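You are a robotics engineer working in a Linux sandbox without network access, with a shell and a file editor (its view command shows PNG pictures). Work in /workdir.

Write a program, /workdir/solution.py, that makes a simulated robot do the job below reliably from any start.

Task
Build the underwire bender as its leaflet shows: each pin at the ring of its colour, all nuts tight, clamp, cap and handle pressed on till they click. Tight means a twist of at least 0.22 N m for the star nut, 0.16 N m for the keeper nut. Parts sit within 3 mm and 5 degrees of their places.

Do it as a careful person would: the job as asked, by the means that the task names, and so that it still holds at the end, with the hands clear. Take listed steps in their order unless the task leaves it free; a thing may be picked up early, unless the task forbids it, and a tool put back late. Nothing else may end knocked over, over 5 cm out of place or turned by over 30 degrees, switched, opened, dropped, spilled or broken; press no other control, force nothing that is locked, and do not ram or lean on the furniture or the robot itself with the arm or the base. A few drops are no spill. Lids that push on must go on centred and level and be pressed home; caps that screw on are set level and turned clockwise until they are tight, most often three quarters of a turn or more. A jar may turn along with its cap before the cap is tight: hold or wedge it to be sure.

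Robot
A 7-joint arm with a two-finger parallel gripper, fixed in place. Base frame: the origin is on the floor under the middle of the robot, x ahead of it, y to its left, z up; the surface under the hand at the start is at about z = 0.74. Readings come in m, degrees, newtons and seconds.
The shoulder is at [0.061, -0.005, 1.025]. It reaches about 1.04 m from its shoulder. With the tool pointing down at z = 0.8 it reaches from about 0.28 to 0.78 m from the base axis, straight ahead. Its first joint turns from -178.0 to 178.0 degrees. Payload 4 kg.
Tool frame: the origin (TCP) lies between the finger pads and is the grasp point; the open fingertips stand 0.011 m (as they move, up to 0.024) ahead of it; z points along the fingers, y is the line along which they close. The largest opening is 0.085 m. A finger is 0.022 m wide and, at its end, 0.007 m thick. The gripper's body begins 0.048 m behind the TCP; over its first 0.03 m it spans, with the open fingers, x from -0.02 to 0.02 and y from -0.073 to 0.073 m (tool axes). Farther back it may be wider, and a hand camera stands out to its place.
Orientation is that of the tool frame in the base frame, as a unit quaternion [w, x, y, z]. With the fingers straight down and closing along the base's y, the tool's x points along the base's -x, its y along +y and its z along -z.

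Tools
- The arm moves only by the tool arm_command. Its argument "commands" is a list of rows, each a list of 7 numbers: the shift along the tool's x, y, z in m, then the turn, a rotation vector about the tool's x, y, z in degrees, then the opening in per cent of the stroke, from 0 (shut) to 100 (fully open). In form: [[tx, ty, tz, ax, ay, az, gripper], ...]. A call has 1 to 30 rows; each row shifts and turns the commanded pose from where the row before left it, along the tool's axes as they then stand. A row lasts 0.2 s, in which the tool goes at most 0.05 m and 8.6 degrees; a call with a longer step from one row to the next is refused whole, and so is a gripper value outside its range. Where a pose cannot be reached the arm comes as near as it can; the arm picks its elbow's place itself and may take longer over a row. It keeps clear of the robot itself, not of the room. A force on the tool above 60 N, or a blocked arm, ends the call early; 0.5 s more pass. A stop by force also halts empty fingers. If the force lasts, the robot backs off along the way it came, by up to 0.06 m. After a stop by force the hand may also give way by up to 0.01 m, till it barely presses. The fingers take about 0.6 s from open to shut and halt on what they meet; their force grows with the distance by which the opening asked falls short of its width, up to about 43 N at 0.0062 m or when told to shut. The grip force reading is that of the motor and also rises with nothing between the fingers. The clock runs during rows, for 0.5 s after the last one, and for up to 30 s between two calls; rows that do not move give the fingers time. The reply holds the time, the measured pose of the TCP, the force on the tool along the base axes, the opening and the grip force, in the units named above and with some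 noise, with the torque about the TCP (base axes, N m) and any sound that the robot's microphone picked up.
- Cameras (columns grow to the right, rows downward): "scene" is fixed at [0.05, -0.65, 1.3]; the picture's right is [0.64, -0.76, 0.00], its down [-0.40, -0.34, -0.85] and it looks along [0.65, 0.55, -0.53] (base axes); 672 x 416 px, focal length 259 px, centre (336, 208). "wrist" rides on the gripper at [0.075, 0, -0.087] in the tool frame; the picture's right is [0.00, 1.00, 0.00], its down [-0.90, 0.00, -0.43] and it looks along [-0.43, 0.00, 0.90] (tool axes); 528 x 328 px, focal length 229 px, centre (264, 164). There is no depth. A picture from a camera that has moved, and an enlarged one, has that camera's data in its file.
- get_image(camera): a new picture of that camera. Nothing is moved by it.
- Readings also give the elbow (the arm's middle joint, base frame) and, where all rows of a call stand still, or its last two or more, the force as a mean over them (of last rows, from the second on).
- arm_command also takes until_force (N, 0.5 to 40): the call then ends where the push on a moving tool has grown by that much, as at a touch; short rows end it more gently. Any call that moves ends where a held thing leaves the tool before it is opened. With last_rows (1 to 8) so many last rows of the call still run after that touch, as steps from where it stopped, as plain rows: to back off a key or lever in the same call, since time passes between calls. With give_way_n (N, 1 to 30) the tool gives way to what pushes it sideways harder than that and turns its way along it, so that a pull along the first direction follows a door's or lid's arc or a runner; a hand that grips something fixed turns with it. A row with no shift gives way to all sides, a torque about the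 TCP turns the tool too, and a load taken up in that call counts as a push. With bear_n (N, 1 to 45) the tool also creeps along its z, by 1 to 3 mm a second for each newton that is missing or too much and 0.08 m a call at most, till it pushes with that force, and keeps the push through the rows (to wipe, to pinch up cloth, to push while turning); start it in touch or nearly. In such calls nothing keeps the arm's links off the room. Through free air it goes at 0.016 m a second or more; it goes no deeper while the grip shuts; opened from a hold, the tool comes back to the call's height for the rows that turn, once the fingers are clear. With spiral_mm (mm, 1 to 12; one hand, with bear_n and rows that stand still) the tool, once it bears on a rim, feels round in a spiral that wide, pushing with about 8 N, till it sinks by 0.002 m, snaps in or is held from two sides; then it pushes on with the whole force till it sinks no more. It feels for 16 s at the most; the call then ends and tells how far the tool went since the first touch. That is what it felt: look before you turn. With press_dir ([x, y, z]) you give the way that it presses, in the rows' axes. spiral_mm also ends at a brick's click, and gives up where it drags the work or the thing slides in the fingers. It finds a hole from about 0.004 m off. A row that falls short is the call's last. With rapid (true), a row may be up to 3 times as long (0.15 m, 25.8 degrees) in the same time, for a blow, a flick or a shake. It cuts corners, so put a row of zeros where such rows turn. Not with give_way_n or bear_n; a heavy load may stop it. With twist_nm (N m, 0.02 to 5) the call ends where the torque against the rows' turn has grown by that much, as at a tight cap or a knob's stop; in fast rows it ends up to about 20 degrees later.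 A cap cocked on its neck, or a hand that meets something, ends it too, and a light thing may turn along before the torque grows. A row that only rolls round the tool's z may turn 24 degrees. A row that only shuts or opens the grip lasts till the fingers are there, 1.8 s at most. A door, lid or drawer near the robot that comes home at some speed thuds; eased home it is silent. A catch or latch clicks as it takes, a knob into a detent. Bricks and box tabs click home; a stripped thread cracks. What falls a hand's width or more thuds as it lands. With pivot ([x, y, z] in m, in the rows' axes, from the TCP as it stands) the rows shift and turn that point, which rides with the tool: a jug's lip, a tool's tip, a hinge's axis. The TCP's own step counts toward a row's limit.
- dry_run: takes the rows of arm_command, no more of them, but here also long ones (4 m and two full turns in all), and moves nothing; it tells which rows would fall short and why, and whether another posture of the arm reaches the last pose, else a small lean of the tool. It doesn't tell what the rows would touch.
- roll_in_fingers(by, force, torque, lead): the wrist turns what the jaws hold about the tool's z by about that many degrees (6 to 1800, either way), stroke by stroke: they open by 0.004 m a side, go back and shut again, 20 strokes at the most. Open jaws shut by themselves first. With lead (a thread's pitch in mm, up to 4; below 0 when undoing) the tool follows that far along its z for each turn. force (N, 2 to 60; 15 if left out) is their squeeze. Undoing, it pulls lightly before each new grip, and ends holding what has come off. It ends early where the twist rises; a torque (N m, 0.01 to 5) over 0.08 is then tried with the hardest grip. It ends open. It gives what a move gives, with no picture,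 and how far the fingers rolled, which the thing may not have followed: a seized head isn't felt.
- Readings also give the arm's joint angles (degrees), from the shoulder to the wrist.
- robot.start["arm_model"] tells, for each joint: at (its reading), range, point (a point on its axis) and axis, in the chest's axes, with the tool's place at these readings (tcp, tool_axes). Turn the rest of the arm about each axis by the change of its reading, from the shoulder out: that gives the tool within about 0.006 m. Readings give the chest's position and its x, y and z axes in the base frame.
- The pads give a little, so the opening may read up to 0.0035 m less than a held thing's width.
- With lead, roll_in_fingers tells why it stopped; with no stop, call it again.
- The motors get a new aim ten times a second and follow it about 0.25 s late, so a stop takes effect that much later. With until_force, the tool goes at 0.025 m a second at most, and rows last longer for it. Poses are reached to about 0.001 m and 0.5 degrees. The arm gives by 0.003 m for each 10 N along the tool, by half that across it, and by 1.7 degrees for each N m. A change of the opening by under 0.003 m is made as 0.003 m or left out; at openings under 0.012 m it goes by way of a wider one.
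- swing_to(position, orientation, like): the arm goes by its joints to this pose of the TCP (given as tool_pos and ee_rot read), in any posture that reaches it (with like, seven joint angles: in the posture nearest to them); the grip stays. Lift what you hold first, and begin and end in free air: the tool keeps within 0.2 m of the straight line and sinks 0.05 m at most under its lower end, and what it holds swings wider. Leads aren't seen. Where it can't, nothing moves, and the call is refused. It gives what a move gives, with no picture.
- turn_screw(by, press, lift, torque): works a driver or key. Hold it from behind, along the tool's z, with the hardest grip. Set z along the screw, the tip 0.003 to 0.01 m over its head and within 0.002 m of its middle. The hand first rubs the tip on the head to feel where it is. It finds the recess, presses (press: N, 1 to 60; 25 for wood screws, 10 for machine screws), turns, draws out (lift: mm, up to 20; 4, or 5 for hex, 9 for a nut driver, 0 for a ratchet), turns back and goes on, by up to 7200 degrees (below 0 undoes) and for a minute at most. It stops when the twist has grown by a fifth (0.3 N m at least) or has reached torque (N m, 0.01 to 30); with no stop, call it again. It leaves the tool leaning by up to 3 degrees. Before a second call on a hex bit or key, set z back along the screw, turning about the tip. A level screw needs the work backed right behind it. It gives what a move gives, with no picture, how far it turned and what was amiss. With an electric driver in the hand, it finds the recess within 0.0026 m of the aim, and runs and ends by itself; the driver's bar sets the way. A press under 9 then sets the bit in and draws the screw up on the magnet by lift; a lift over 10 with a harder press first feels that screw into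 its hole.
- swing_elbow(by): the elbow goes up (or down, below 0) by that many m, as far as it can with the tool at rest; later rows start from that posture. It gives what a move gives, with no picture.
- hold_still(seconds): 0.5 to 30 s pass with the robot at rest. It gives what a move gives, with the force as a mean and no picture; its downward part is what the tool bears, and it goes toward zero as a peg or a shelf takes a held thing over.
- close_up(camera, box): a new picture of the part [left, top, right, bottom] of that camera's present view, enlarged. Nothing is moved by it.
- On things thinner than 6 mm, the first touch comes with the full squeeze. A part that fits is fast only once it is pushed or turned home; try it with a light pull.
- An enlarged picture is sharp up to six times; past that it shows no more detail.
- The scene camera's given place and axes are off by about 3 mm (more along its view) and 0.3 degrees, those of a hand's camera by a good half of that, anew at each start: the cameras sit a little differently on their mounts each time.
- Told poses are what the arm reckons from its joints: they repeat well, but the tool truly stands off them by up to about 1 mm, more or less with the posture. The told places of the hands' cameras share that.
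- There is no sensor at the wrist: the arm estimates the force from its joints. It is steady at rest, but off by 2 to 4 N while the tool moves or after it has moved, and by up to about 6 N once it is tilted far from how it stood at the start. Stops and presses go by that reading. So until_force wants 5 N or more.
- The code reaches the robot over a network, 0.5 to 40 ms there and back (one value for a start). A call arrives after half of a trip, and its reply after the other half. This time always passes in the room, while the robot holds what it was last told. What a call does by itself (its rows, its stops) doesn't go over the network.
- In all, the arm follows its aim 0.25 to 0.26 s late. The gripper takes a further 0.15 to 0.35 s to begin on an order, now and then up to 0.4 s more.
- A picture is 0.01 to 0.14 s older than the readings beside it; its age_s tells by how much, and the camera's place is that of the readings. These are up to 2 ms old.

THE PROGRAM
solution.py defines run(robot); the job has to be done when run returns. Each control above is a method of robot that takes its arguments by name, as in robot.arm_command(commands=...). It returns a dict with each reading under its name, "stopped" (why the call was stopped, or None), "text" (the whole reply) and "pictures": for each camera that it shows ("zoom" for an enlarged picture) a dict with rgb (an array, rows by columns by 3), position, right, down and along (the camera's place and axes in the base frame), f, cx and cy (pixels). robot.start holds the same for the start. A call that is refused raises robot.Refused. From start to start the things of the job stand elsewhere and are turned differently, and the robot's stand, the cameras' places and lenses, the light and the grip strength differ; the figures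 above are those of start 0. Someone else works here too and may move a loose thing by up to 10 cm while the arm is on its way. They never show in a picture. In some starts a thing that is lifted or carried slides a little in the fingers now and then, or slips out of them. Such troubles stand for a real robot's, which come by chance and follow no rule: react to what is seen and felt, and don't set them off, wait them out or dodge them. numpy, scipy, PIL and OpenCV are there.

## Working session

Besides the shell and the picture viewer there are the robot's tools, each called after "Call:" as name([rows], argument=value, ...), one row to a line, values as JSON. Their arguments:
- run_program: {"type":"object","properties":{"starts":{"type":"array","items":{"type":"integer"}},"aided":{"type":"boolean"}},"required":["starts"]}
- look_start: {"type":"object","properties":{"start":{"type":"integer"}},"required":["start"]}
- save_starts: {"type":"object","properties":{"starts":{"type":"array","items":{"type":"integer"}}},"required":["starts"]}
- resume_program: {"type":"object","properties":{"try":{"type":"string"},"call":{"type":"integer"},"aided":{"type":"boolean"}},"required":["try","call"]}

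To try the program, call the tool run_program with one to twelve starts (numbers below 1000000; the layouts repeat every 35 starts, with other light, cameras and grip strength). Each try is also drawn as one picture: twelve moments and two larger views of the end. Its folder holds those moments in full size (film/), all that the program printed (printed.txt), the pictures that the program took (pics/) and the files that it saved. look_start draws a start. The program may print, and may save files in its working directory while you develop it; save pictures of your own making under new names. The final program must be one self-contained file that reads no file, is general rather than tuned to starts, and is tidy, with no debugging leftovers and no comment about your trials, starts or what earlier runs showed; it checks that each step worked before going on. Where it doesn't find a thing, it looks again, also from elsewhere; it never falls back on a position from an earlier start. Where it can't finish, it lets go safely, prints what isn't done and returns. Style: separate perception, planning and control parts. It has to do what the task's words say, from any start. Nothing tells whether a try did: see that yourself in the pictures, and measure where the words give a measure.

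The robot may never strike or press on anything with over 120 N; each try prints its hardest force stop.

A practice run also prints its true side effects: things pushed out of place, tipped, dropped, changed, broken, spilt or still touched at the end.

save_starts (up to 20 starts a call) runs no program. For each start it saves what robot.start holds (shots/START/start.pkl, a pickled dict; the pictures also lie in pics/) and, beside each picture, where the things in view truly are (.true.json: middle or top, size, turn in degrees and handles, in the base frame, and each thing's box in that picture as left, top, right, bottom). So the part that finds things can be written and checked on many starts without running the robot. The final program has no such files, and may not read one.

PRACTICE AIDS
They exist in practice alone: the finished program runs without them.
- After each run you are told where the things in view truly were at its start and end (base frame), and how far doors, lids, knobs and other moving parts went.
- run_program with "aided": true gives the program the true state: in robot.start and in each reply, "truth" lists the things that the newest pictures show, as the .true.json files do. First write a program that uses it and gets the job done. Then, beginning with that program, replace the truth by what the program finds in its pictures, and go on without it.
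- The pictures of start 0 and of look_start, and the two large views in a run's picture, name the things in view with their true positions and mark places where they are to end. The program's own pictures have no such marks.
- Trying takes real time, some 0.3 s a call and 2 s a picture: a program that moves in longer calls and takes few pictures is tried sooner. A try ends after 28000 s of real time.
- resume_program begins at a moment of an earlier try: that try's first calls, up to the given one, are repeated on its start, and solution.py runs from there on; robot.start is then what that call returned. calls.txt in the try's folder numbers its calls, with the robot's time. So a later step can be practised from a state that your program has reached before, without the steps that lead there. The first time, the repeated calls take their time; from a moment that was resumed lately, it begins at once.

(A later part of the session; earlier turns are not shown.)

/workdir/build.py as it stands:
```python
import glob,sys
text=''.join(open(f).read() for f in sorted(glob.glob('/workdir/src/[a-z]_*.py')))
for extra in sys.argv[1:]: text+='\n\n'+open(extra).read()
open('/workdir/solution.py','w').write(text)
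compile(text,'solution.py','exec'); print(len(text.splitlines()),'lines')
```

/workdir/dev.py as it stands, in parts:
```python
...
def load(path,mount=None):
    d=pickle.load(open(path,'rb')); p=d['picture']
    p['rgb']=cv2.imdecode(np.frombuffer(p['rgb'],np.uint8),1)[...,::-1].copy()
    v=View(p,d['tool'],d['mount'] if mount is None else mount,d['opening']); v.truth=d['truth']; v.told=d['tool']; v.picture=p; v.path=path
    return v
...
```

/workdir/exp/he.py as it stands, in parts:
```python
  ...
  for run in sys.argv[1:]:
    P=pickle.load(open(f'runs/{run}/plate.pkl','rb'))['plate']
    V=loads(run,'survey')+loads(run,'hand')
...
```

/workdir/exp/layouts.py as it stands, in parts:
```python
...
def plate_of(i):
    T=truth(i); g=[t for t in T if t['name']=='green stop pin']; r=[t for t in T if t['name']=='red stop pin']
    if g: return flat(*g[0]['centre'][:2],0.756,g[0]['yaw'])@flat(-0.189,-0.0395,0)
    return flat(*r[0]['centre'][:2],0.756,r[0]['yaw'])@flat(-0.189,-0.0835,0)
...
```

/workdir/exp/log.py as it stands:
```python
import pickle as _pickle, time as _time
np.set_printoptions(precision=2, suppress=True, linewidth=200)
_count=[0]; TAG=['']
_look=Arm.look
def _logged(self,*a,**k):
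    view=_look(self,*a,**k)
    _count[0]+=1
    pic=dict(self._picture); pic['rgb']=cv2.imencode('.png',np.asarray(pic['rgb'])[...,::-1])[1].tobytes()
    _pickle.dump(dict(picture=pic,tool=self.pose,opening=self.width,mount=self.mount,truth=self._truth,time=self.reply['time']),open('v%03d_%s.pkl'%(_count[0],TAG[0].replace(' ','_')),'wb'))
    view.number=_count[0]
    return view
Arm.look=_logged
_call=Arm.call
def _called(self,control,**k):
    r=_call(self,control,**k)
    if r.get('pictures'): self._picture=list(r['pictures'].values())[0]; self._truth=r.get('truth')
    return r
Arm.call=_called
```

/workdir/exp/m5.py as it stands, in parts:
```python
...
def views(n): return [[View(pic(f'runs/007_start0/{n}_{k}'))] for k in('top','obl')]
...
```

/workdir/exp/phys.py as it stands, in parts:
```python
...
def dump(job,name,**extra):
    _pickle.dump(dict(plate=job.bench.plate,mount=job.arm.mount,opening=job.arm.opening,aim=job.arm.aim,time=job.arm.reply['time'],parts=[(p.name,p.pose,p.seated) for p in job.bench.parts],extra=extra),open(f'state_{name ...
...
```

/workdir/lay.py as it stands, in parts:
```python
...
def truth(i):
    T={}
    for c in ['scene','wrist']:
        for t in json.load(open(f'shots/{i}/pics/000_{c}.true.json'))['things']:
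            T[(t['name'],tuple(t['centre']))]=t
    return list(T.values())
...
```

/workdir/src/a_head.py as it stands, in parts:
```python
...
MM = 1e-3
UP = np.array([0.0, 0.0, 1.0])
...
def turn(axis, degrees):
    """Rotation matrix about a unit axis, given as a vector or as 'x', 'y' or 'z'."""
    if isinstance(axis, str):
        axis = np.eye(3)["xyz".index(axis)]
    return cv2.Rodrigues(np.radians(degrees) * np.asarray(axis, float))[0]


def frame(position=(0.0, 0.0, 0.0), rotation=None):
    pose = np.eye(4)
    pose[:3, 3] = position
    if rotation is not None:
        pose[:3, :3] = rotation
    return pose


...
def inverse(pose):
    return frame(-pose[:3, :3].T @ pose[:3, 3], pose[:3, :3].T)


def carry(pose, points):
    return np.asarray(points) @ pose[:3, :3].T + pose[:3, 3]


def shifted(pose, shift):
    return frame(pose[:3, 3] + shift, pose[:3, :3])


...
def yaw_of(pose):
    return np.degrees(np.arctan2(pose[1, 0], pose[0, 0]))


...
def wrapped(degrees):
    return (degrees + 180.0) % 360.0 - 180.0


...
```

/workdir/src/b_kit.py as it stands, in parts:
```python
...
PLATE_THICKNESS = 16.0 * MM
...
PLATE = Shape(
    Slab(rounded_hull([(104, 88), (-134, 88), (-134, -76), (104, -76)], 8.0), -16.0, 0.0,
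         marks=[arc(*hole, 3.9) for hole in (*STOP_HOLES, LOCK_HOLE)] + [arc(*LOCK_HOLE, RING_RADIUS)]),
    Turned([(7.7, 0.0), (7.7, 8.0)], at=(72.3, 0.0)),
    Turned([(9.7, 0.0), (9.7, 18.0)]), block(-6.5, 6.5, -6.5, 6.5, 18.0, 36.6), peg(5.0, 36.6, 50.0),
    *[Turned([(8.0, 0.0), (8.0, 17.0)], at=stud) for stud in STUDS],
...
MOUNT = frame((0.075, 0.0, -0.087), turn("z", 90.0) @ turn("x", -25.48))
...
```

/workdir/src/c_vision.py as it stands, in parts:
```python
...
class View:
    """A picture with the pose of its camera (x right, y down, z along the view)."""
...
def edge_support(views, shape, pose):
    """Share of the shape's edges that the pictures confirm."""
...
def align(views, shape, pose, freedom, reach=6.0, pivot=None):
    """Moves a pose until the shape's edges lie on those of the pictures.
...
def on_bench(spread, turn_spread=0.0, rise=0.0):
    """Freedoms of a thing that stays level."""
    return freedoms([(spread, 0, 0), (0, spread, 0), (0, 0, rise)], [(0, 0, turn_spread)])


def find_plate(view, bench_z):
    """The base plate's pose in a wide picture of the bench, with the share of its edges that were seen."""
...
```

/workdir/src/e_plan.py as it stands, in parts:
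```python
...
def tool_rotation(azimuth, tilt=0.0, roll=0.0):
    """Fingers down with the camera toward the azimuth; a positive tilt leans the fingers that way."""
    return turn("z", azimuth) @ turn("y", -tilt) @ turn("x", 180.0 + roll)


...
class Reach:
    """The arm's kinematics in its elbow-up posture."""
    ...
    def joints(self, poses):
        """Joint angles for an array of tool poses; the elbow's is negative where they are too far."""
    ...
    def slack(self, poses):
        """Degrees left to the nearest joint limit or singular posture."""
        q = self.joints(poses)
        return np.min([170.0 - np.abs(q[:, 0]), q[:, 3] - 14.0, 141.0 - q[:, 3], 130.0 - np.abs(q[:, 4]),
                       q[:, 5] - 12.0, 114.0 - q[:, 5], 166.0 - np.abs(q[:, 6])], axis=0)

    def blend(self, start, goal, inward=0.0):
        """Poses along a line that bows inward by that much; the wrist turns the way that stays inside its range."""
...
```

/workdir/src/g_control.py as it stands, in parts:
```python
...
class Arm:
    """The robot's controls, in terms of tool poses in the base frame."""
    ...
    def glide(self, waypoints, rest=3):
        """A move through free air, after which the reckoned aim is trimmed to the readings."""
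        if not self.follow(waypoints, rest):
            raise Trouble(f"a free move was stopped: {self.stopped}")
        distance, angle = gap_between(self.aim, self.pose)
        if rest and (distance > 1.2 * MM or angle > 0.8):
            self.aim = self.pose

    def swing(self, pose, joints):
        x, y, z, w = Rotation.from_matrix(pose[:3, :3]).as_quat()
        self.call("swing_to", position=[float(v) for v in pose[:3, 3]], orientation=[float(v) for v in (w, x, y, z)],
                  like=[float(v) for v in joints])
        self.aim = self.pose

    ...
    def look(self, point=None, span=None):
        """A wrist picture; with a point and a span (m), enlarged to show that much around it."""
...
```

View /workdir/v/a.png

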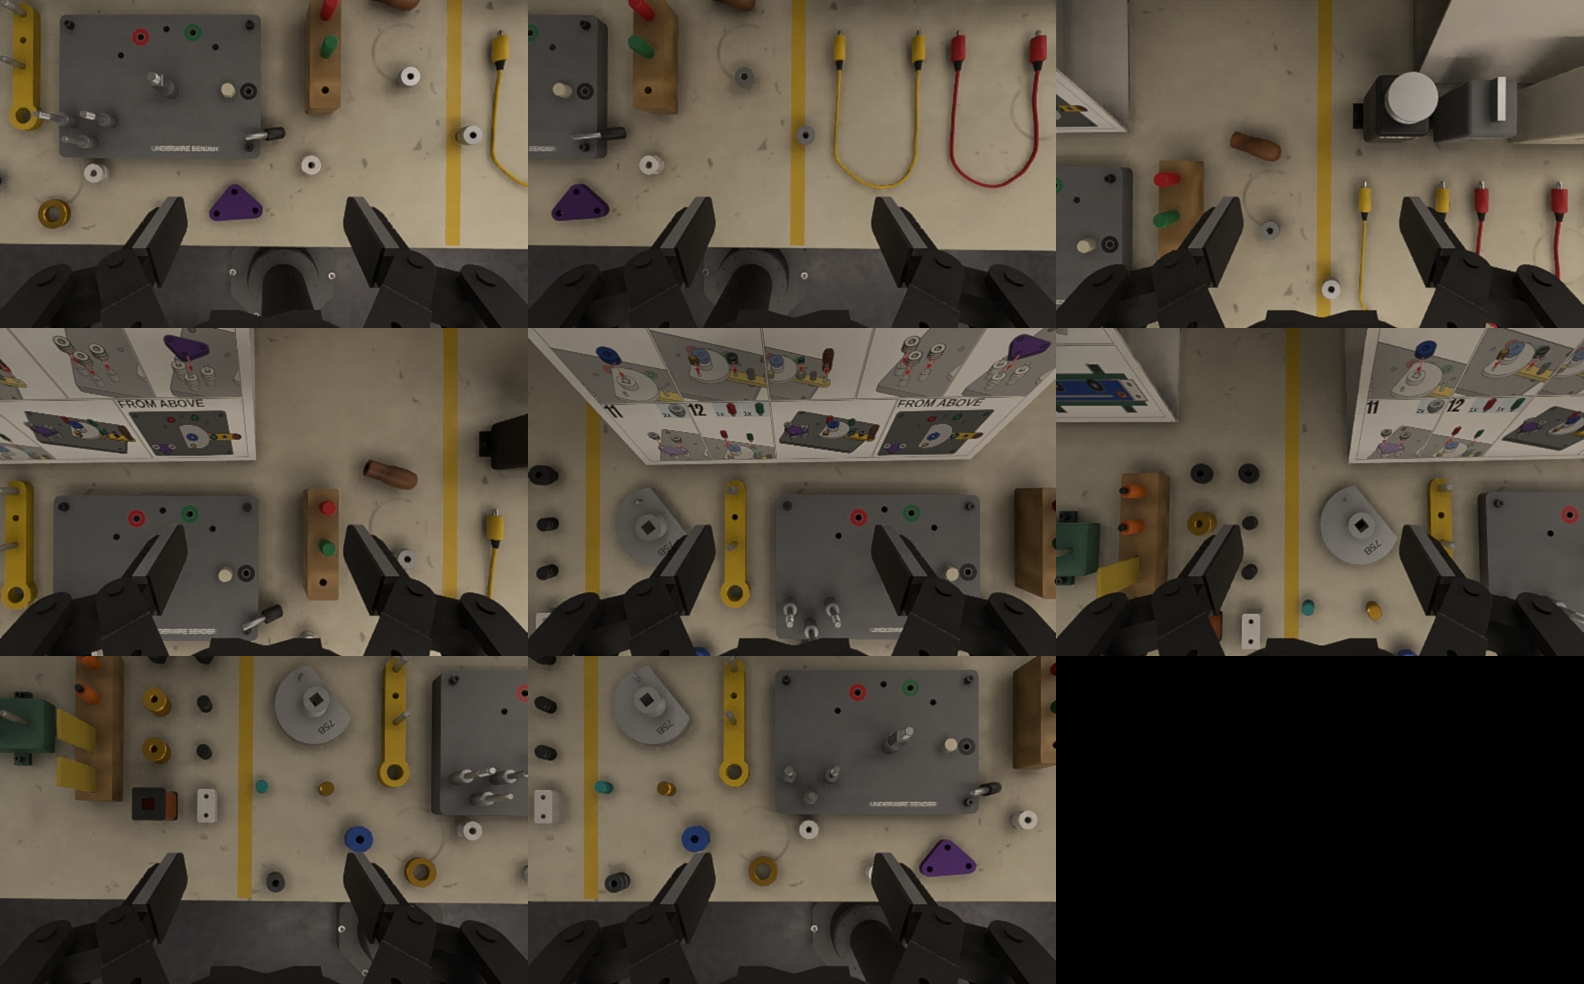

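```bash
cd /workdir && python3 -c "
from exp.layouts import *
for i in range(35):
    s=pickle.load(open(f'shots/{i}/start.pkl','rb')); P=plate_of(i); R=Reach(s)
    L=[t for t in truth(i) if 'leaflet' in t['name']]
    l=L[0] if L else None
    print(i,np.round(s['joint angles']).astype(int).tolist(),np.round(carry(inverse(P),s['tool_pos'])*1e3).astype(int).tolist(),'sh',np.round(carry(inverse(P),R.shoulder)*1e3).astype(int).tolist(),l and (np.round(carry(inverse(P),l['centre'])*1e3).astype(int).tolist(),round(wrapped(l['yaw']-yaw_of(P))),l['tilt'],l['size'],l['foot_top_z']))
print(s.keys()); print(s['text'][:600])
"
```

```text
0 [6, 18, -31, 79, 9, 86, 144] [-3, -135, 340] sh [192, -509, 269] None
1 [124, -51, 75, 94, 49, 99, 134] [126, -161, 285] sh [92, -560, 269] None
2 [-24, 23, -56, 78, 19, 89, 150] [99, -202, 347] sh [192, -610, 269] None
3 [-12, 28, 34, 78, -15, 78, -135] [355, -194, 263] sh [92, -609, 269] None
4 [-47, 26, -73, 81, 25, 90, 156] [198, -160, 345] sh [192, -560, 269] None
5 [56, 16, 0, 84, 0, 80, 124] [-212, -227, 313] sh [142, -459, 269] None
6 [127, -51, 75, 94, 50, 100, 131] [207, -160, 285] sh [192, -560, 269] None
7 [-29, 23, -66, 79, 21, 91, 145] [92, -120, 357] sh [192, -509, 269] None
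8 [-17, 24, 25, 82, -10, 77, -137] [350, -169, 273] sh [92, -560, 269] None
9 [-38, 30, -65, 85, 28, 82, 152] [75, -27, 286] sh [92, -460, 269] None
10 [41, 14, 0, 80, 0, 86, 140] [-127, -297, 349] sh [142, -609, 269] None
11 [-8, 18, 35, 78, -10, 87, -137] [376, -143, 341] sh [142, -510, 269] None
12 [-42, 29, -72, 80, 27, 90, 152] [-354, -240, 332] sh [-50, -528, 269] None
13 [54, 18, -2, 92, 1, 70, 124] [-207, -220, 254] sh [142, -460, 269] None
14 [16, 29, 45, 80, -20, 80, -151] [186, 16, 267] sh [92, -459, 269] None
15 [-31, 25, -64, 91, 23, 78, 144] [106, -68, 279] sh [192, -459, 269] None
16 [5, 14, 40, 86, -9, 83, -144] [215, -144, 324] sh [42, -510, 269] None
17 [-14, 13, 26, 80, -6, 88, -141] [316, -268, 355] sh [92, -610, 269] None
18 [11, 30, 43, 82, -20, 77, -147] [168, 9, 248] sh [42, -460, 269] None
19 [47, 19, 1, 79, 0, 82, 134] [-231, -301, 314] sh [92, -610, 269] None
20 [51, 15, 0, 82, 0, 83, 129] [-134, -296, 328] sh [192, -559, 269] None
21 [-16, 15, -52, 89, 12, 82, 144] [88, -165, 326] sh [242, -509, 269] None
22 [-26, 19, -49, 89, 15, 78, 156] [126, -114, 297] sh [192, -509, 269] None
23 [4, 28, 40, 79, -18, 79, -144] [213, -53, 266] sh [42, -510, 269] None
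24 [-30, 15, -61, 88, 13, 84, 149] [-14, -208, 336] sh [92, -559, 269] None
25 [-16, 14, 30, 80, -7, 88, -135] [343, -134, 357] sh [92, -460, 269] None
26 [18, 27, -23, 69, 10, 86, 141] [-213, -140, 315] sh [42, -560, 269] None
27 [-34, 24, -64, 86, 21, 84, 149] [76, -215, 315] sh [142, -609, 269] None
28 [34, 14, -6, 79, 2, 87, 139] [-170, -139, 349] sh [92, -459, 269] None
29 [46, 16, 0, 78, 0, 85, 134] [-270, -211, 336] sh [42, -510, 269] None
30 [-30, 25, -67, 85, 23, 86, 143] [42, -70, 323] sh [142, -460, 269] None
31 [-23, 19, -49, 89, 15, 79, 153] [53, -118, 300] sh [142, -510, 269] None
32 [-26, 33, -66, 79, 30, 87, 143] [4, -68, 302] sh [92, -509, 269] None
33 [56, 16, 2, 77, 0, 87, 126] [-208, -363, 348] sh [142, -609, 269] None
34 [69, 5, 0, 91, 0, 84, 111] [-137, -387, 345] sh [192, -510, 269] None
dict_keys(['stopped', 'text', 'time', 'tool_pos', 'ee_rot', 'force', 'moment', 'grip_width', 'grasp_force', 'joint angles', 'elbow', 'chest position', 'chest axes', 'pictures', 'arm_model'])
time: 0.0
tool_pos: [0.182, 0.3292, 1.1014]
ee_rot: [0.0, 0.0, 1.0, 0.0]
force: [0.0, 0.0, 0.0]
moment: [0.0, 0.0, 0.0]
grip_width: 0.0853
grasp_force: 0.0
joint angles: [69.4, 5.2, -0.1, 90.8, 0.0, 84.0, 110.6]
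elbow: [0.0792, 0.034, 1.4441]
chest position: [-0.0001, -0.0, 1.0248]
chest axes: [[1.0, 0.0, 0.0], [0.0, 1.0, 0.0], [0.0, 0.0, 1.0]]
```

```bash
cd /workdir && cat > exp/survey2.py <<'EOF'
def viewpoint(reach, spot, azimuth, height):
    bearing=reach.bearing(spot)
    for back in np.arange(0,0.3,0.02):
        eye=spot+height*UP-back*np.array([np.cos(np.radians(bearing)),np.sin(np.radians(bearing)),0])
        R=tool_rotation(azimuth,25.5+np.degrees(np.arctan2(back,height))*0.7)
        pose=frame(eye-R@MOUNT[:3,3],R)
        if reach.slack([pose])[0]>2: return pose
    return None
def run(robot):
    arm=Arm(robot); reach=Reach(robot.start)
    v=View(robot.start['pictures']['wrist'],arm.pose,MOUNT,arm.width)
    s,plate=find_plate(v,0.74); print('plate %.2f'%s,plate[:3,3],round(yaw_of(plate)),end=' ')
    arm.glide([shifted(arm.aim,max(1.1-arm.aim[2,3],0)*UP)],rest=0)
    b=reach.bearing(arm.pose[:3,3]); p=reach.shoulder+turn('z',b)@(0.42,0,0); p[2]=1.1
    home=frame(p,tool_rotation(b,25))
    arm.swing(home,reach.joints([home])[0])
    if s<0.65:
        TAG[0]='high'; arm.glide([home]); v=arm.look(); s,plate=find_plate(v,0.74); print('plate',s,plate[:3,3],yaw_of(plate))
    TAG[0]='survey'; views=[]
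    for x,y in [(0.12,-0.09),(0.36,-0.09),(0.36,0.10),(0.12,0.10),(-0.12,0.10),(-0.36,0.10),(-0.36,-0.09),(-0.12,-0.09)]:
        pose=viewpoint(reach,carry(plate,(x,y,-PLATE_THICKNESS)),yaw_of(plate)+90,0.30)
        if pose is None: print('no view',x,y); continue
        arm.glide(reach.blend(arm.aim,pose)); views.append(arm.look())
    plate=align(views,PLATE,plate,on_bench(3*MM,1,3*MM)); print('%.2f'%edge_support(views,PLATE,plate),np.round(arm.joints),end=' ')
    TAG[0]='hand'
    c=carry(plate,(-0.02,-0.03,0))
    b=reach.bearing(c)
    for az in (-120,-40,40,120):
        pose=frame(c+0.12*UP,tool_rotation(b+az,0))
        if reach.slack([pose])[0]<0: print('skip',az); continue
        arm.glide(reach.blend(arm.aim,pose)); arm.look()
    print(np.round(arm.joints))
    _pickle.dump(dict(plate=plate,truth=robot.start.get('truth')),open('plate.pkl','wb'))
EOF
python3 build.py exp/log.py exp/survey2.py
```

```text
1067 lines
```

Call:
run_program(starts=[1,2,3,4,5,6,8,9,10,11,13,14], aided=true)

```text
start 1: the program ran to its end; ended at 43 s after 26 calls; force stops 0; side effects: none; picture: runs/018_start1/film.png
truly, at the start (base frame, m): thrust washer middle [0.49, 0.152, 0.744], turned 61.0 degrees; bending arm middle [0.526, 0.28, 0.757], turned 0.0 degrees; black lock pin middle [0.505, 0.03, 0.766], turned 12.0 degrees; green stop pin middle [0.659, -0.097, 0.78], turned -90.0 degrees; red stop pin middle [0.703, -0.097, 0.78], turned -90.0 degrees; wire former middle [0.777, 0.412, 0.751], turned -148.0 degrees; bending roller middle [0.497, 0.428, 0.747], turned -139.0 degrees; guide roller middle [0.482, -0.171, 0.747], turned -4.0 degrees; guide roller middle [0.536, -0.117, 0.747], turned 120.0 degrees; keeper plate middle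 [0.474, -0.063, 0.744], turned 76.0 degrees; star nut middle [0.591, 0.335, 0.749], turned -18.0 degrees; wire clamp middle [0.548, 0.381, 0.748], turned 82.0 degrees; roller cap middle [0.656, 0.402, 0.746], turned -79.0 degrees; arm handle middle [0.763, -0.227, 0.752], turned -11.0 degrees; keeper nut middle [0.602, -0.14, 0.749], turned -118.0 degrees; keeper nut middle [0.591, -0.289, 0.749], turned -103.0 degrees
truly, at the end (base frame, m): thrust washer middle [0.49, 0.152, 0.744], turned 61.0 degrees; bending arm middle [0.526, 0.28, 0.757], turned 0.0 degrees; black lock pin middle [0.505, 0.03, 0.766], turned 12.0 degrees; green stop pin middle [0.659, -0.097, 0.78], turned -90.0 degrees; red stop pin middle [0.703, -0.097, 0.78], turned -90.0 degrees; wire former middle [0.777, 0.412, 0.751], turned -148.0 degrees; bending roller middle [0.497, 0.428, 0.747], turned -139.0 degrees; guide roller middle [0.482, -0.171, 0.747], turned -4.0 degrees; guide roller middle [0.687, -0.213, 0.747], turned 84.0 degrees; guide roller middle [0.536, -0.117, 0.747], turned 120.0 degrees; keeper plate middle [0.474, -0.063, 0.744], turned 76.0 degrees; star nut middle [0.591, 0.335, 0.749], turned -18.0 degrees; wire clamp middle [0.548, 0.381, 0.748], turned 82.0 degrees; roller cap middle [0.656, 0.402, 0.746], turned -79.0 degrees; arm handle middle [0.763, -0.227, 0.752], turned -11.0 degrees; underwire bender leaflet middle [0.854, 0.121, 0.873], turned -89.0 degrees
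plate 0.85 [0.62 0.09 0.76] -90 0.82 [ 56.  20.  28. 114.   9.  26. -38.] [  1.  42. -19.  81.  15.  60. 109.]

start 2: the program ran to its end; ended at 43 s after 26 calls; force stops 0; side effects: none; picture: runs/018_start2/film.png
truly, at the start (base frame, m): thrust washer middle [0.522, 0.305, 0.744], turned 130.0 degrees; bending arm middle [0.699, 0.349, 0.757], turned -3.0 degrees; black lock pin middle [0.606, 0.073, 0.766], turned 83.0 degrees; green stop pin middle [0.709, 0.003, 0.78], turned -90.0 degrees; red stop pin middle [0.753, 0.003, 0.78], turned -90.0 degrees; wire former middle [0.763, 0.477, 0.751], turned 80.0 degrees; bending roller middle [0.56, 0.524, 0.747], turned -17.0 degrees; guide roller middle [0.784, -0.043, 0.747], turned -173.0 degrees; guide roller middle [0.77, -0.13, 0.747], turned 62.0 degrees; guide roller middle [0.527, -0.012, 0.747], turned 140.0 degrees; keeper plate middle [0.524, 0.085, 0.744], turned 32.0 degrees; star nut middle [0.651, 0.428, 0.749], turned -6.0 degrees; wire clamp middle [0.568, 0.375, 0.748], turned 22.0 degrees; roller cap middle [0.518, 0.454, 0.746], turned 38.0 degrees; arm handle middle [0.637, -0.092, 0.752], turned 108.0 degrees; keeper nut middle [0.682, -0.048, 0.749], turned -12.0 degrees
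truly, at the end (base frame, m): thrust washer middle [0.522, 0.305, 0.744], turned 130.0 degrees; bending arm middle [0.699, 0.349, 0.757], turned -3.0 degrees; black lock pin middle [0.606, 0.073, 0.766], turned 83.0 degrees; green stop pin middle [0.709, 0.003, 0.78], turned -90.0 degrees; red stop pin middle [0.753, 0.003, 0.78], turned -90.0 degrees; wire former middle [0.763, 0.477, 0.751], turned 80.0 degrees; bending roller middle [0.56, 0.524, 0.747], turned -17.0 degrees; guide roller middle [0.784, -0.043, 0.747], turned -173.0 degrees; guide roller middle [0.77, -0.13, 0.747], turned 62.0 degrees; guide roller middle [0.527, -0.012, 0.747], turned 140.0 degrees; keeper plate middle [0.524, 0.085, 0.744], turned 32.0 degrees; star nut middle [0.651, 0.428, 0.749], turned -6.0 degrees; wire clamp middle [0.568, 0.375, 0.748], turned 22.0 degrees; arm handle middle [0.637, -0.092, 0.752], turned 108.0 degrees; keeper nut middle [0.682, -0.048, 0.749], turned -12.0 degrees; keeper nut middle [0.625, -0.046, 0.749], turned 151.0 degrees
plate 0.82 [0.67 0.19 0.76] -90 0.81 [ 52.  31.  16.  94.  13.  36. -48.] [  9.  52. -26.  60.  21.  72. 108.]

start 3: the program ran to its end; ended at 47 s after 28 calls; force stops 0; side effects: none; picture: runs/018_start3/film.png
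truly, at the start (base frame, m): thrust washer middle [0.56, 0.326, 0.744], turned 168.0 degrees; bending arm middle [0.662, 0.259, 0.757], turned 6.0 degrees; black lock pin middle [0.512, -0.008, 0.766], turned 119.0 degrees; red stop pin middle [0.753, -0.097, 0.78], turned -90.0 degrees; wire former middle [0.719, 0.395, 0.751], turned -156.0 degrees; bending roller middle [0.572, 0.436, 0.747], turned 83.0 degrees; guide roller middle [0.595, -0.227, 0.747], turned 65.0 degrees; guide roller middle [0.5, -0.317, 0.747], turned -164.0 degrees; guide roller middle [0.525, -0.115, 0.747], turned -89.0 degrees; keeper plate middle [0.52, 0.07, 0.744], turned -37.0 degrees; star nut middle [0.629, 0.363, 0.749], turned -178.0 degrees; wire clamp middle [0.519, 0.428, 0.748], turned 33.0 degrees; roller cap middle [0.639, 0.478, 0.746], turned 101.0 degrees; arm handle middle [0.767, -0.151, 0.752], turned 172.0 degrees; keeper nut middle [0.8, -0.033, 0.749], turned 23.0 degrees; keeper nut middle [0.755, -0.222, 0.749], turned 121.0 degrees
truly, at the end (base frame, m): thrust washer middle [0.56, 0.326, 0.744], turned 168.0 degrees; bending arm middle [0.662, 0.259, 0.757], turned 6.0 degrees; black lock pin middle [0.512, -0.008, 0.766], turned 119.0 degrees; green stop pin middle [0.709, -0.097, 0.78], turned -90.0 degrees; red stop pin middle [0.753, -0.097, 0.78], turned -90.0 degrees; wire former middle [0.719, 0.395, 0.751], turned -156.0 degrees; bending roller middle [0.572, 0.436, 0.747], turned 83.0 degrees; guide roller middle [0.595, -0.227, 0.747], turned 65.0 degrees; guide roller middle [0.5, -0.317, 0.747], turned -164.0 degrees; guide roller middle [0.525, -0.115, 0.747], turned -89.0 degrees; keeper plate middle [0.52, 0.07, 0.744], turned -37.0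 degrees; star nut middle [0.629, 0.363, 0.749], turned -178.0 degrees; wire clamp middle [0.519, 0.428, 0.748], turned 33.0 degrees; roller cap middle [0.639, 0.478, 0.746], turned 101.0 degrees; arm handle middle [0.767, -0.151, 0.752], turned 172.0 degrees; keeper nut middle [0.8, -0.033, 0.749], turned 23.0 degrees
plate 0.42 [ 0.58 -0.17  0.75] 180 plate 0.8666644335483406 [0.67 0.09 0.76] -89.98587252282582
0.82 [ 43.  25.  17. 106.  10.  29. -37.] [ -1.  49. -25.  68.  20.  67. 107.]

start 4: the program ran to its end; ended at 43 s after 26 calls; force stops 0; side effects: none; picture: runs/018_start4/film.png
truly, at the start (base frame, m): thrust washer middle [0.477, 0.293, 0.744], turned -39.0 degrees; bending arm middle [0.654, 0.392, 0.757], turned -2.0 degrees; black lock pin middle [0.62, 0.072, 0.766], turned 10.0 degrees; green stop pin middle [0.659, 0.003, 0.78], turned -90.0 degrees; red stop pin middle [0.703, 0.003, 0.78], turned -90.0 degrees; wire former middle [0.692, 0.509, 0.751], turned 82.0 degrees; bending roller middle [0.479, 0.467, 0.747], turned 25.0 degrees; guide roller middle [0.458, 0.221, 0.747], turned -119.0 degrees; guide roller middle [0.481, 0.168, 0.747], turned 17.0 degrees; guide roller middle [0.471, -0.048, 0.747], turned -20.0 degrees; keeper plate middle [0.515, -0.132, 0.744], turned -52.0 degrees; star nut middle [0.468, 0.378, 0.749], turned -59.0 degrees; wire clamp middle [0.523, 0.361, 0.748], turned 27.0 degrees; arm handle middle [0.804, -0.059, 0.752], turned 33.0 degrees; keeper nut middle [0.677, -0.054, 0.749], turned -18.0 degrees; keeper nut middle [0.618, -0.194, 0.749], turned 62.0 degrees
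truly, at the end (base frame, m): thrust washer middle [0.477, 0.293, 0.744], turned -39.0 degrees; bending arm middle [0.654, 0.392, 0.757], turned -2.0 degrees; black lock pin middle [0.62, 0.072, 0.766], turned 10.0 degrees; green stop pin middle [0.659, 0.003, 0.78], turned -90.0 degrees; red stop pin middle [0.703, 0.003, 0.78], turned -90.0 degrees; wire former middle [0.692, 0.509, 0.751], turned 82.0 degrees; guide roller middle [0.458, 0.221, 0.747], turned -119.0 degrees; guide roller middle [0.481, 0.168, 0.747], turned 17.0 degrees; guide roller middle [0.471, -0.048, 0.747], turned -20.0 degrees; keeper plate middle [0.515, -0.132, 0.744], turned -52.0 degrees; star nut middle [0.468, 0.378, 0.749], turned -59.0 degrees; arm handle middle [0.804, -0.059, 0.752], turned 33.0 degrees; keeper nut middle [0.677, -0.054, 0.749], turned -18.0 degrees; keeper nut middle [0.618, -0.194, 0.749], turned 62.0 degrees; underwire bender leaflet middle [0.873, 0.209, 0.873], turned -89.0 degrees; end stop middle [0.544, 0.625, 0.747], turned -90.0 degrees
plate 0.77 [0.62 0.19 0.76] -90 0.67 [ 57.  27.  17. 102.  17.  35. -56.] [  5.  48. -32.  73.  25.  66. 103.]

start 5: the program ran to its end; ended at 40 s after 24 calls; force stops 0; side effects: none; picture: runs/018_start5/film.png
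truly, at the start (base frame, m): thrust washer middle [0.367, 0.558, 0.744], turned 127.0 degrees; bending arm middle [0.547, 0.357, 0.757], turned -1.0 degrees; black lock pin middle [0.534, 0.025, 0.766], turned -33.0 degrees; green stop pin middle [0.559, -0.047, 0.78], turned -90.0 degrees; red stop pin middle [0.603, -0.047, 0.78], turned -90.0 degrees; wire former middle [0.684, 0.483, 0.751], turned -64.0 degrees; bending roller middle [0.371, 0.314, 0.747], turned 158.0 degrees; guide roller middle [0.352, -0.035, 0.747], turned 62.0 degrees; guide roller middle [0.395, 0.11, 0.747], turned -143.0 degrees; guide roller middle [0.702, -0.231, 0.747], turned 9.0 degrees; keeper plate middle [0.398, -0.133, 0.744], turned 143.0 degrees; star nut middle [0.45, 0.415, 0.749], turned -63.0 degrees; wire clamp middle [0.417, 0.465, 0.748], turned 132.0 degrees; roller cap middle [0.501, 0.544, 0.746], turned -7.0 degrees; arm handle middle [0.554, -0.135, 0.752], turned -146.0 degrees; keeper nut middle [0.498, -0.108, 0.749], turned -4.0 degrees
truly, at the end (base frame, m): thrust washer middle [0.367, 0.558, 0.744], turned 127.0 degrees; bending arm middle [0.547, 0.357, 0.757], turned -1.0 degrees; black lock pin middle [0.534, 0.025, 0.766], turned -33.0 degrees; green stop pin middle [0.559, -0.047, 0.78], turned -90.0 degrees; red stop pin middle [0.603, -0.047, 0.78], turned -90.0 degrees; wire former middle [0.684, 0.483, 0.751], turned -64.0 degrees; bending roller middle [0.371, 0.314, 0.747], turned 158.0 degrees; guide roller middle [0.352, -0.035, 0.747], turned 62.0 degrees; guide roller middle [0.395, 0.11, 0.747], turned -143.0 degrees; guide roller middle [0.702, -0.231, 0.747], turned 9.0 degrees; keeper plate middle [0.398, -0.133, 0.744], turned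 143.0 degrees; star nut middle [0.45, 0.415, 0.749], turned -63.0 degrees; wire clamp middle [0.417, 0.465, 0.748], turned 132.0 degrees; roller cap middle [0.501, 0.544, 0.746], turned -7.0 degrees; keeper nut middle [0.406, -0.228, 0.749], turned -121.0 degrees; underwire bender leaflet middle [0.758, 0.122, 0.873], turned -89.0 degrees
plate 0.74 [0.52 0.14 0.76] -90 no view 0.12 -0.09
0.77 [ 175.  -51.   86.  122.   78.   85. -118.] [158. -75.  80. 100.  73.  98.  61.]

start 6: the program ran to its end; ended at 44 s after 26 calls; force stops 0; side effects: none; picture: runs/018_start6/film.png
truly, at the start (base frame, m): thrust washer middle [0.469, 0.161, 0.744], turned -36.0 degrees; bending arm middle [0.534, 0.374, 0.757], turned 8.0 degrees; black lock pin middle [0.613, 0.045, 0.766], turned 32.0 degrees; green stop pin middle [0.659, 0.003, 0.78], turned -90.0 degrees; red stop pin middle [0.703, 0.003, 0.78], turned -90.0 degrees; wire former middle [0.788, 0.512, 0.751], turned -119.0 degrees; bending roller middle [0.611, 0.505, 0.747], turned 165.0 degrees; guide roller middle [0.725, 0.05, 0.747], turned -71.0 degrees; guide roller middle [0.685, -0.11, 0.747], turned -63.0 degrees; guide roller middle [0.513, -0.045, 0.747], turned -99.0 degrees; keeper plate middle [0.574, -0.139, 0.744], turned -91.0 degrees; star nut middle [0.55, 0.445, 0.749], turned 59.0 degrees; wire clamp middle [0.526, 0.516, 0.748], turned -121.0 degrees; roller cap middle [0.599, 0.595, 0.746], turned 51.0 degrees; arm handle middle [0.856, -0.099, 0.752], turned -23.0 degrees; keeper nut middle [0.47, 0.046, 0.749], turned 136.0 degrees
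truly, at the end (base frame, m): thrust washer middle [0.469, 0.161, 0.744], turned -36.0 degrees; bending arm middle [0.534, 0.374, 0.757], turned 8.0 degrees; green stop pin middle [0.659, 0.003, 0.78], turned -90.0 degrees; red stop pin middle [0.703, 0.003, 0.78], turned -90.0 degrees; wire former middle [0.788, 0.512, 0.751], turned -119.0 degrees; bending roller middle [0.611, 0.505, 0.747], turned 165.0 degrees; guide roller middle [0.725, 0.05, 0.747], turned -71.0 degrees; guide roller middle [0.685, -0.11, 0.747], turned -63.0 degrees; guide roller middle [0.513, -0.045, 0.747], turned -99.0 degrees; keeper plate middle [0.574, -0.139, 0.744], turned -91.0 degrees; star nut middle [0.55, 0.445, 0.749], turned 59.0 degrees; wire clamp middle [0.526, 0.516, 0.748], turned -121.0 degrees; roller cap middle [0.599, 0.595, 0.746], turned 51.0 degrees; keeper nut middle [0.47, 0.046, 0.749], turned 136.0 degrees; keeper nut middle [0.631, -0.104, 0.749], turned 39.0 degrees; underwire bender leaflet middle [0.873, 0.194, 0.873], turned -89.0 degrees
plate 0.85 [0.62 0.19 0.76] -89 0.74 [ 57.  26.  17. 102.  17.  35. -55.] [  6.  48. -32.  73.  25.  66. 103.]

start 8: the program ran to its end; ended at 46 s after 28 calls; force stops 0; side effects: none; picture: runs/018_start8/film.png
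truly, at the start (base frame, m): thrust washer middle [0.738, 0.244, 0.744], turned -65.0 degrees; bending arm middle [0.463, 0.261, 0.757], turned 63.0 degrees; black lock pin middle [0.532, -0.078, 0.766], turned 130.0 degrees; green stop pin middle [0.659, -0.097, 0.78], turned -90.0 degrees; red stop pin middle [0.703, -0.097, 0.78], turned -90.0 degrees; wire former middle [0.812, 0.439, 0.751], turned 64.0 degrees; bending roller middle [0.571, 0.326, 0.747], turned -144.0 degrees; guide roller middle [0.571, -0.069, 0.747], turned 86.0 degrees; guide roller middle [0.564, -0.291, 0.747], turned 145.0 degrees; guide roller middle [0.784, -0.167, 0.747], turned 133.0 degrees; keeper plate middle [0.509, -0.211, 0.744], turned 82.0 degrees; star nut middle [0.64, 0.331, 0.749], turned -79.0 degrees; wire clamp middle [0.513, 0.466, 0.748], turned 49.0 degrees; arm handle middle [0.708, -0.161, 0.752], turned 23.0 degrees; keeper nut middle [0.655, -0.154, 0.749], turned 42.0 degrees; keeper nut middle [0.703, -0.271, 0.749], turned -103.0 degrees
truly, at the end (base frame, m): thrust washer middle [0.738, 0.244, 0.744], turned -65.0 degrees; bending arm middle [0.463, 0.261, 0.757], turned 63.0 degrees; black lock pin middle [0.532, -0.078, 0.766], turned 130.0 degrees; green stop pin middle [0.659, -0.097, 0.78], turned -90.0 degrees; wire former middle [0.812, 0.439, 0.751], turned 64.0 degrees; bending roller middle [0.571, 0.326, 0.747], turned -144.0 degrees; guide roller middle [0.571, -0.069, 0.747], turned 86.0 degrees; guide roller middle [0.564, -0.291, 0.747], turned 145.0 degrees; keeper plate middle [0.509, -0.211, 0.744], turned 82.0 degrees; star nut middle [0.64, 0.331, 0.749], turned -79.0 degrees; wire clamp middle [0.513, 0.466, 0.748], turned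 49.0 degrees; arm handle middle [0.708, -0.161, 0.752], turned 23.0 degrees; keeper nut middle [0.655, -0.154, 0.749], turned 42.0 degrees; keeper nut middle [0.703, -0.271, 0.749], turned -103.0 degrees; underwire bender leaflet middle [0.881, 0.103, 0.873], turned -90.0 degrees; end stop middle [0.544, 0.525, 0.747], turned -90.0 degrees
plate 0.43 [ 0.53 -0.37  0.76] 180 plate 0.8279927148899596 [0.62 0.09 0.75] -89.92627802758682
0.81 [ 52.  20.  23. 114.  13.  26. -42.] [ -2.  43. -24.  80.  19.  61. 106.]

start 9: the program ran to its end; ended at 42 s after 24 calls; force stops 0; side effects: none; picture: runs/018_start9/film.png
truly, at the start (base frame, m): thrust washer middle [0.384, -0.048, 0.744], turned -67.0 degrees; bending arm middle [0.49, 0.301, 0.757], turned -177.0 degrees; black lock pin middle [0.475, -0.057, 0.766], turned -162.0 degrees; green stop pin middle [0.559, -0.097, 0.78], turned -90.0 degrees; red stop pin middle [0.603, -0.097, 0.78], turned -90.0 degrees; wire former middle [0.667, 0.433, 0.751], turned -28.0 degrees; bending roller middle [0.391, 0.18, 0.747], turned 127.0 degrees; guide roller middle [0.393, 0.1, 0.747], turned -12.0 degrees; guide roller middle [0.39, -0.288, 0.747], turned 96.0 degrees; guide roller middle [0.481, -0.209, 0.747], turned -45.0 degrees; keeper plate middle [0.398, -0.155, 0.744], turned 45.0 degrees; star nut middle [0.568, 0.453, 0.749], turned 166.0 degrees; wire clamp middle [0.446, 0.47, 0.748], turned -93.0 degrees; roller cap middle [0.505, 0.422, 0.746], turned -121.0 degrees; arm handle middle [0.598, -0.184, 0.752], turned -143.0 degrees; keeper nut middle [0.525, -0.152, 0.749], turned -51.0 degrees
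truly, at the end (base frame, m): thrust washer middle [0.384, -0.048, 0.744], turned -67.0 degrees; bending arm middle [0.49, 0.301, 0.757], turned -177.0 degrees; black lock pin middle [0.475, -0.057, 0.766], turned -162.0 degrees; green stop pin middle [0.559, -0.097, 0.78], turned -90.0 degrees; red stop pin middle [0.603, -0.097, 0.78], turned -90.0 degrees; bending roller middle [0.391, 0.18, 0.747], turned 127.0 degrees; guide roller middle [0.393, 0.1, 0.747], turned -12.0 degrees; guide roller middle [0.39, -0.288, 0.747], turned 96.0 degrees; guide roller middle [0.481, -0.209, 0.747], turned -45.0 degrees; keeper plate middle [0.398, -0.155, 0.744], turned 45.0 degrees; star nut middle [0.568, 0.453, 0.749], turned 166.0 degrees; wire clamp middle [0.446, 0.47, 0.748], turned -93.0 degrees; arm handle middle [0.598, -0.184, 0.752], turned -143.0 degrees; keeper nut middle [0.525, -0.152, 0.749], turned -51.0 degrees; keeper nut middle [0.629, -0.277, 0.749], turned -11.0 degrees; underwire bender leaflet middle [0.772, 0.072, 0.873], turned -92.0 degrees
plate 0.70 [0.52 0.09 0.75] -90 no view 0.12 -0.09
0.80 [ 96.  17.  63. 128.  -1.  23. -36.] [ 15.  30.   1. 102.  -1.  48. 121.]

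start 10: the program ran to its end; ended at 44 s after 26 calls; force stops 0; side effects: none; picture: runs/018_start10/film.png
truly, at the start (base frame, m): thrust washer middle [0.524, 0.306, 0.744], turned 52.0 degrees; bending arm middle [0.666, 0.318, 0.757], turned -4.0 degrees; black lock pin middle [0.633, -0.056, 0.766], turned 120.0 degrees; green stop pin middle [0.709, -0.047, 0.78], turned -90.0 degrees; red stop pin middle [0.753, -0.047, 0.78], turned -90.0 degrees; wire former middle [0.844, 0.463, 0.751], turned 25.0 degrees; bending roller middle [0.565, 0.402, 0.747], turned -26.0 degrees; guide roller middle [0.605, -0.001, 0.747], turned 87.0 degrees; guide roller middle [0.55, 0.128, 0.747], turned -171.0 degrees; guide roller middle [0.539, 0.004, 0.747], turned -127.0 degrees; keeper plate middle [0.764, -0.121, 0.744], turned 106.0 degrees; star nut middle [0.636, 0.396, 0.749], turned -143.0 degrees; wire clamp middle [0.491, 0.383, 0.748], turned 50.0 degrees; arm handle middle [0.857, -0.158, 0.752], turned -134.0 degrees; keeper nut middle [0.572, -0.045, 0.749], turned -111.0 degrees; keeper nut middle [0.686, -0.232, 0.749], turned -37.0 degrees
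truly, at the end (base frame, m): thrust washer middle [0.524, 0.306, 0.744], turned 52.0 degrees; bending arm middle [0.666, 0.318, 0.757], turned -4.0 degrees; black lock pin middle [0.633, -0.056, 0.766], turned 120.0 degrees; green stop pin middle [0.709, -0.047, 0.78], turned -90.0 degrees; red stop pin middle [0.753, -0.047, 0.78], turned -90.0 degrees; wire former middle [0.844, 0.463, 0.751], turned 25.0 degrees; guide roller middle [0.605, -0.001, 0.747], turned 87.0 degrees; guide roller middle [0.55, 0.128, 0.747], turned -171.0 degrees; guide roller middle [0.539, 0.004, 0.747], turned -127.0 degrees; keeper plate middle [0.764, -0.121, 0.744], turned 106.0 degrees; star nut middle [0.636, 0.396, 0.749], turned -143.0 degrees; arm handle middle [0.857, -0.158, 0.752], turned -134.0 degrees; keeper nut middle [0.572, -0.045, 0.749], turned -111.0 degrees; keeper nut middle [0.686, -0.232, 0.749], turned -37.0 degrees; underwire bender leaflet middle [0.931, 0.153, 0.873], turned -90.0 degrees; end stop middle [0.594, 0.575, 0.747], turned -90.0 degrees
plate 0.72 [0.67 0.14 0.76] -89 0.66 [ 58.  29.  31. 101.  -2.  31. -31.] [ 11.  48.  -9.  65.   8.  67. 115.]

start 11: the program ran to its end; ended at 43 s after 26 calls; force stops 0; side effects: none; picture: runs/018_start11/film.png
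truly, at the start (base frame, m): thrust washer middle [0.419, 0.285, 0.744], turned 5.0 degrees; bending arm middle [0.551, 0.322, 0.757], turned -12.0 degrees; black lock pin middle [0.43, 0.038, 0.766], turned 155.0 degrees; green stop pin middle [0.609, -0.047, 0.78], turned -90.0 degrees; red stop pin middle [0.653, -0.047, 0.78], turned -90.0 degrees; wire former middle [0.584, 0.418, 0.751], turned -86.0 degrees; guide roller middle [0.726, -0.138, 0.747], turned 85.0 degrees; guide roller middle [0.532, -0.21, 0.747], turned -121.0 degrees; guide roller middle [0.725, -0.192, 0.747], turned 6.0 degrees; keeper plate middle [0.44, -0.063, 0.744], turned 26.0 degrees; star nut middle [0.42, 0.483, 0.749], turned -98.0 degrees; arm handle middle [0.647, -0.152, 0.752], turned -69.0 degrees; keeper nut middle [0.512, -0.117, 0.749], turned -107.0 degrees; keeper nut middle [0.607, -0.217, 0.749], turned -157.0 degrees; yellow lead middle [0.516, -0.325, 0.743]; yellow plug middle [0.625, -0.275, 0.747], turned -90.0 degrees
truly, at the end (base frame, m): thrust washer middle [0.419, 0.285, 0.744], turned 5.0 degrees; bending arm middle [0.551, 0.322, 0.757], turned -12.0 degrees; black lock pin middle [0.43, 0.038, 0.766], turned 155.0 degrees; green stop pin middle [0.609, -0.047, 0.78], turned -90.0 degrees; red stop pin middle [0.653, -0.047, 0.78], turned -90.0 degrees; wire former middle [0.584, 0.418, 0.751], turned -86.0 degrees; guide roller middle [0.726, -0.138, 0.747], turned 85.0 degrees; guide roller middle [0.532, -0.21, 0.747], turned -121.0 degrees; guide roller middle [0.725, -0.192, 0.747], turned 6.0 degrees; keeper plate middle [0.44, -0.063, 0.744], turned 26.0 degrees; star nut middle [0.42, 0.483, 0.749], turned -98.0 degrees; arm handle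 middle [0.647, -0.152, 0.752], turned -69.0 degrees; keeper nut middle [0.512, -0.117, 0.749], turned -107.0 degrees; keeper nut middle [0.607, -0.217, 0.749], turned -157.0 degrees; underwire bender leaflet middle [0.81, 0.152, 0.873], turned -93.0 degrees; end stop middle [0.494, 0.575, 0.747], turned -90.0 degrees
plate 0.81 [0.57 0.14 0.76] -90 0.81 [ 55.  18.  13. 115.  27.  31. -65.] [ -3.  42. -38.  87.  28.  60.  97.]

start 13: the program ran to its end; ended at 38 s after 24 calls; force stops 0; side effects: none; picture: runs/018_start13/film.png
truly, at the start (base frame, m): thrust washer middle [0.386, 0.256, 0.744], turned -57.0 degrees; bending arm middle [0.546, 0.321, 0.757], turned -12.0 degrees; black lock pin middle [0.398, 0.041, 0.766], turned 148.0 degrees; green stop pin middle [0.559, -0.047, 0.78], turned -90.0 degrees; red stop pin middle [0.603, -0.047, 0.78], turned -90.0 degrees; wire former middle [0.601, 0.43, 0.751], turned 78.0 degrees; bending roller middle [0.402, 0.478, 0.747], turned -165.0 degrees; guide roller middle [0.657, 0.217, 0.747], turned 7.0 degrees; guide roller middle [0.329, 0.168, 0.747], turned -97.0 degrees; guide roller middle [0.36, -0.088, 0.747], turned -104.0 degrees; keeper plate middle [0.421, -0.119, 0.744], turned -91.0 degrees; star nut middle [0.414, 0.39, 0.749], turned 32.0 degrees; wire clamp middle [0.386, 0.325, 0.748], turned -176.0 degrees; roller cap middle [0.492, 0.434, 0.746], turned -37.0 degrees; arm handle middle [0.665, -0.146, 0.752], turned 104.0 degrees; keeper nut middle [0.538, -0.106, 0.749], turned -65.0 degrees
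truly, at the end (base frame, m): thrust washer middle [0.386, 0.256, 0.744], turned -57.0 degrees; bending arm middle [0.546, 0.321, 0.757], turned -12.0 degrees; black lock pin middle [0.398, 0.041, 0.766], turned 148.0 degrees; green stop pin middle [0.559, -0.047, 0.78], turned -90.0 degrees; red stop pin middle [0.603, -0.047, 0.78], turned -90.0 degrees; guide roller middle [0.657, 0.217, 0.747], turned 7.0 degrees; guide roller middle [0.329, 0.168, 0.747], turned -97.0 degrees; guide roller middle [0.36, -0.088, 0.747], turned -104.0 degrees; keeper plate middle [0.421, -0.119, 0.744], turned -91.0 degrees; wire clamp middle [0.386, 0.325, 0.748], turned -176.0 degrees; arm handle middle [0.665, -0.146, 0.752], turned 104.0 degrees; keeper nut middle [0.538, -0.106, 0.749], turned -65.0 degrees; keeper nut middle [0.691, -0.193, 0.749], turned 158.0 degrees; underwire bender leaflet middle [0.789, 0.185, 0.873], turned -91.0 degrees
plate 0.77 [0.52 0.14 0.75] -90 no view 0.12 -0.09
0.79 [ 175.  -52.   86.  121.   78.   86. -118.] [158. -76.  79. 100.  74.  98.  60.]

start 14: the program ran to its end; ended at 44 s after 26 calls; force stops 0; side effects: none; picture: runs/018_start14/film.png
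truly, at the start (base frame, m): thrust washer middle [0.635, 0.109, 0.744], turned 168.0 degrees; bending arm middle [0.564, 0.284, 0.757], turned -18.0 degrees; black lock pin middle [0.408, -0.058, 0.766], turned -9.0 degrees; green stop pin middle [0.559, -0.097, 0.78], turned -90.0 degrees; red stop pin middle [0.603, -0.097, 0.78], turned -90.0 degrees; wire former middle [0.702, 0.42, 0.751], turned 141.0 degrees; bending roller middle [0.53, 0.366, 0.747], turned 0.0 degrees; guide roller middle [0.687, -0.269, 0.747], turned 124.0 degrees; guide roller middle [0.367, -0.246, 0.747], turned -5.0 degrees; guide roller middle [0.383, -0.017, 0.747], turned -91.0 degrees; keeper plate middle [0.386, -0.151, 0.744], turned -125.0 degrees; star nut middle [0.584, 0.46, 0.749], turned 116.0 degrees; wire clamp middle [0.383, 0.313, 0.748], turned 96.0 degrees; roller cap middle [0.39, 0.402, 0.746], turned 144.0 degrees; arm handle middle [0.579, -0.244, 0.752], turned -112.0 degrees; keeper nut middle [0.565, -0.157, 0.749], turned 83.0 degrees
truly, at the end (base frame, m): thrust washer middle [0.635, 0.109, 0.744], turned 168.0 degrees; bending arm middle [0.564, 0.284, 0.757], turned -18.0 degrees; black lock pin middle [0.408, -0.058, 0.766], turned -9.0 degrees; green stop pin middle [0.559, -0.097, 0.78], turned -90.0 degrees; red stop pin middle [0.603, -0.097, 0.78], turned -90.0 degrees; wire former middle [0.702, 0.42, 0.751], turned 141.0 degrees; bending roller middle [0.53, 0.366, 0.747], turned 0.0 degrees; guide roller middle [0.367, -0.246, 0.747], turned -5.0 degrees; guide roller middle [0.383, -0.017, 0.747], turned -91.0 degrees; keeper plate middle [0.386, -0.151, 0.744], turned -125.0 degrees; star nut middle [0.584, 0.46, 0.749], turned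 116.0 degrees; wire clamp middle [0.383, 0.313, 0.748], turned 96.0 degrees; roller cap middle [0.39, 0.402, 0.746], turned 144.0 degrees; arm handle middle [0.579, -0.244, 0.752], turned -112.0 degrees; keeper nut middle [0.565, -0.157, 0.749], turned 83.0 degrees; keeper nut middle [0.612, -0.165, 0.749], turned 113.0 degrees
plate 0.81 [0.52 0.09 0.75] -90 0.77 [ 94.  16.  60. 128.   4.  24. -41.] [ 12.  30.  -3. 102.   2.  49. 118.]
```

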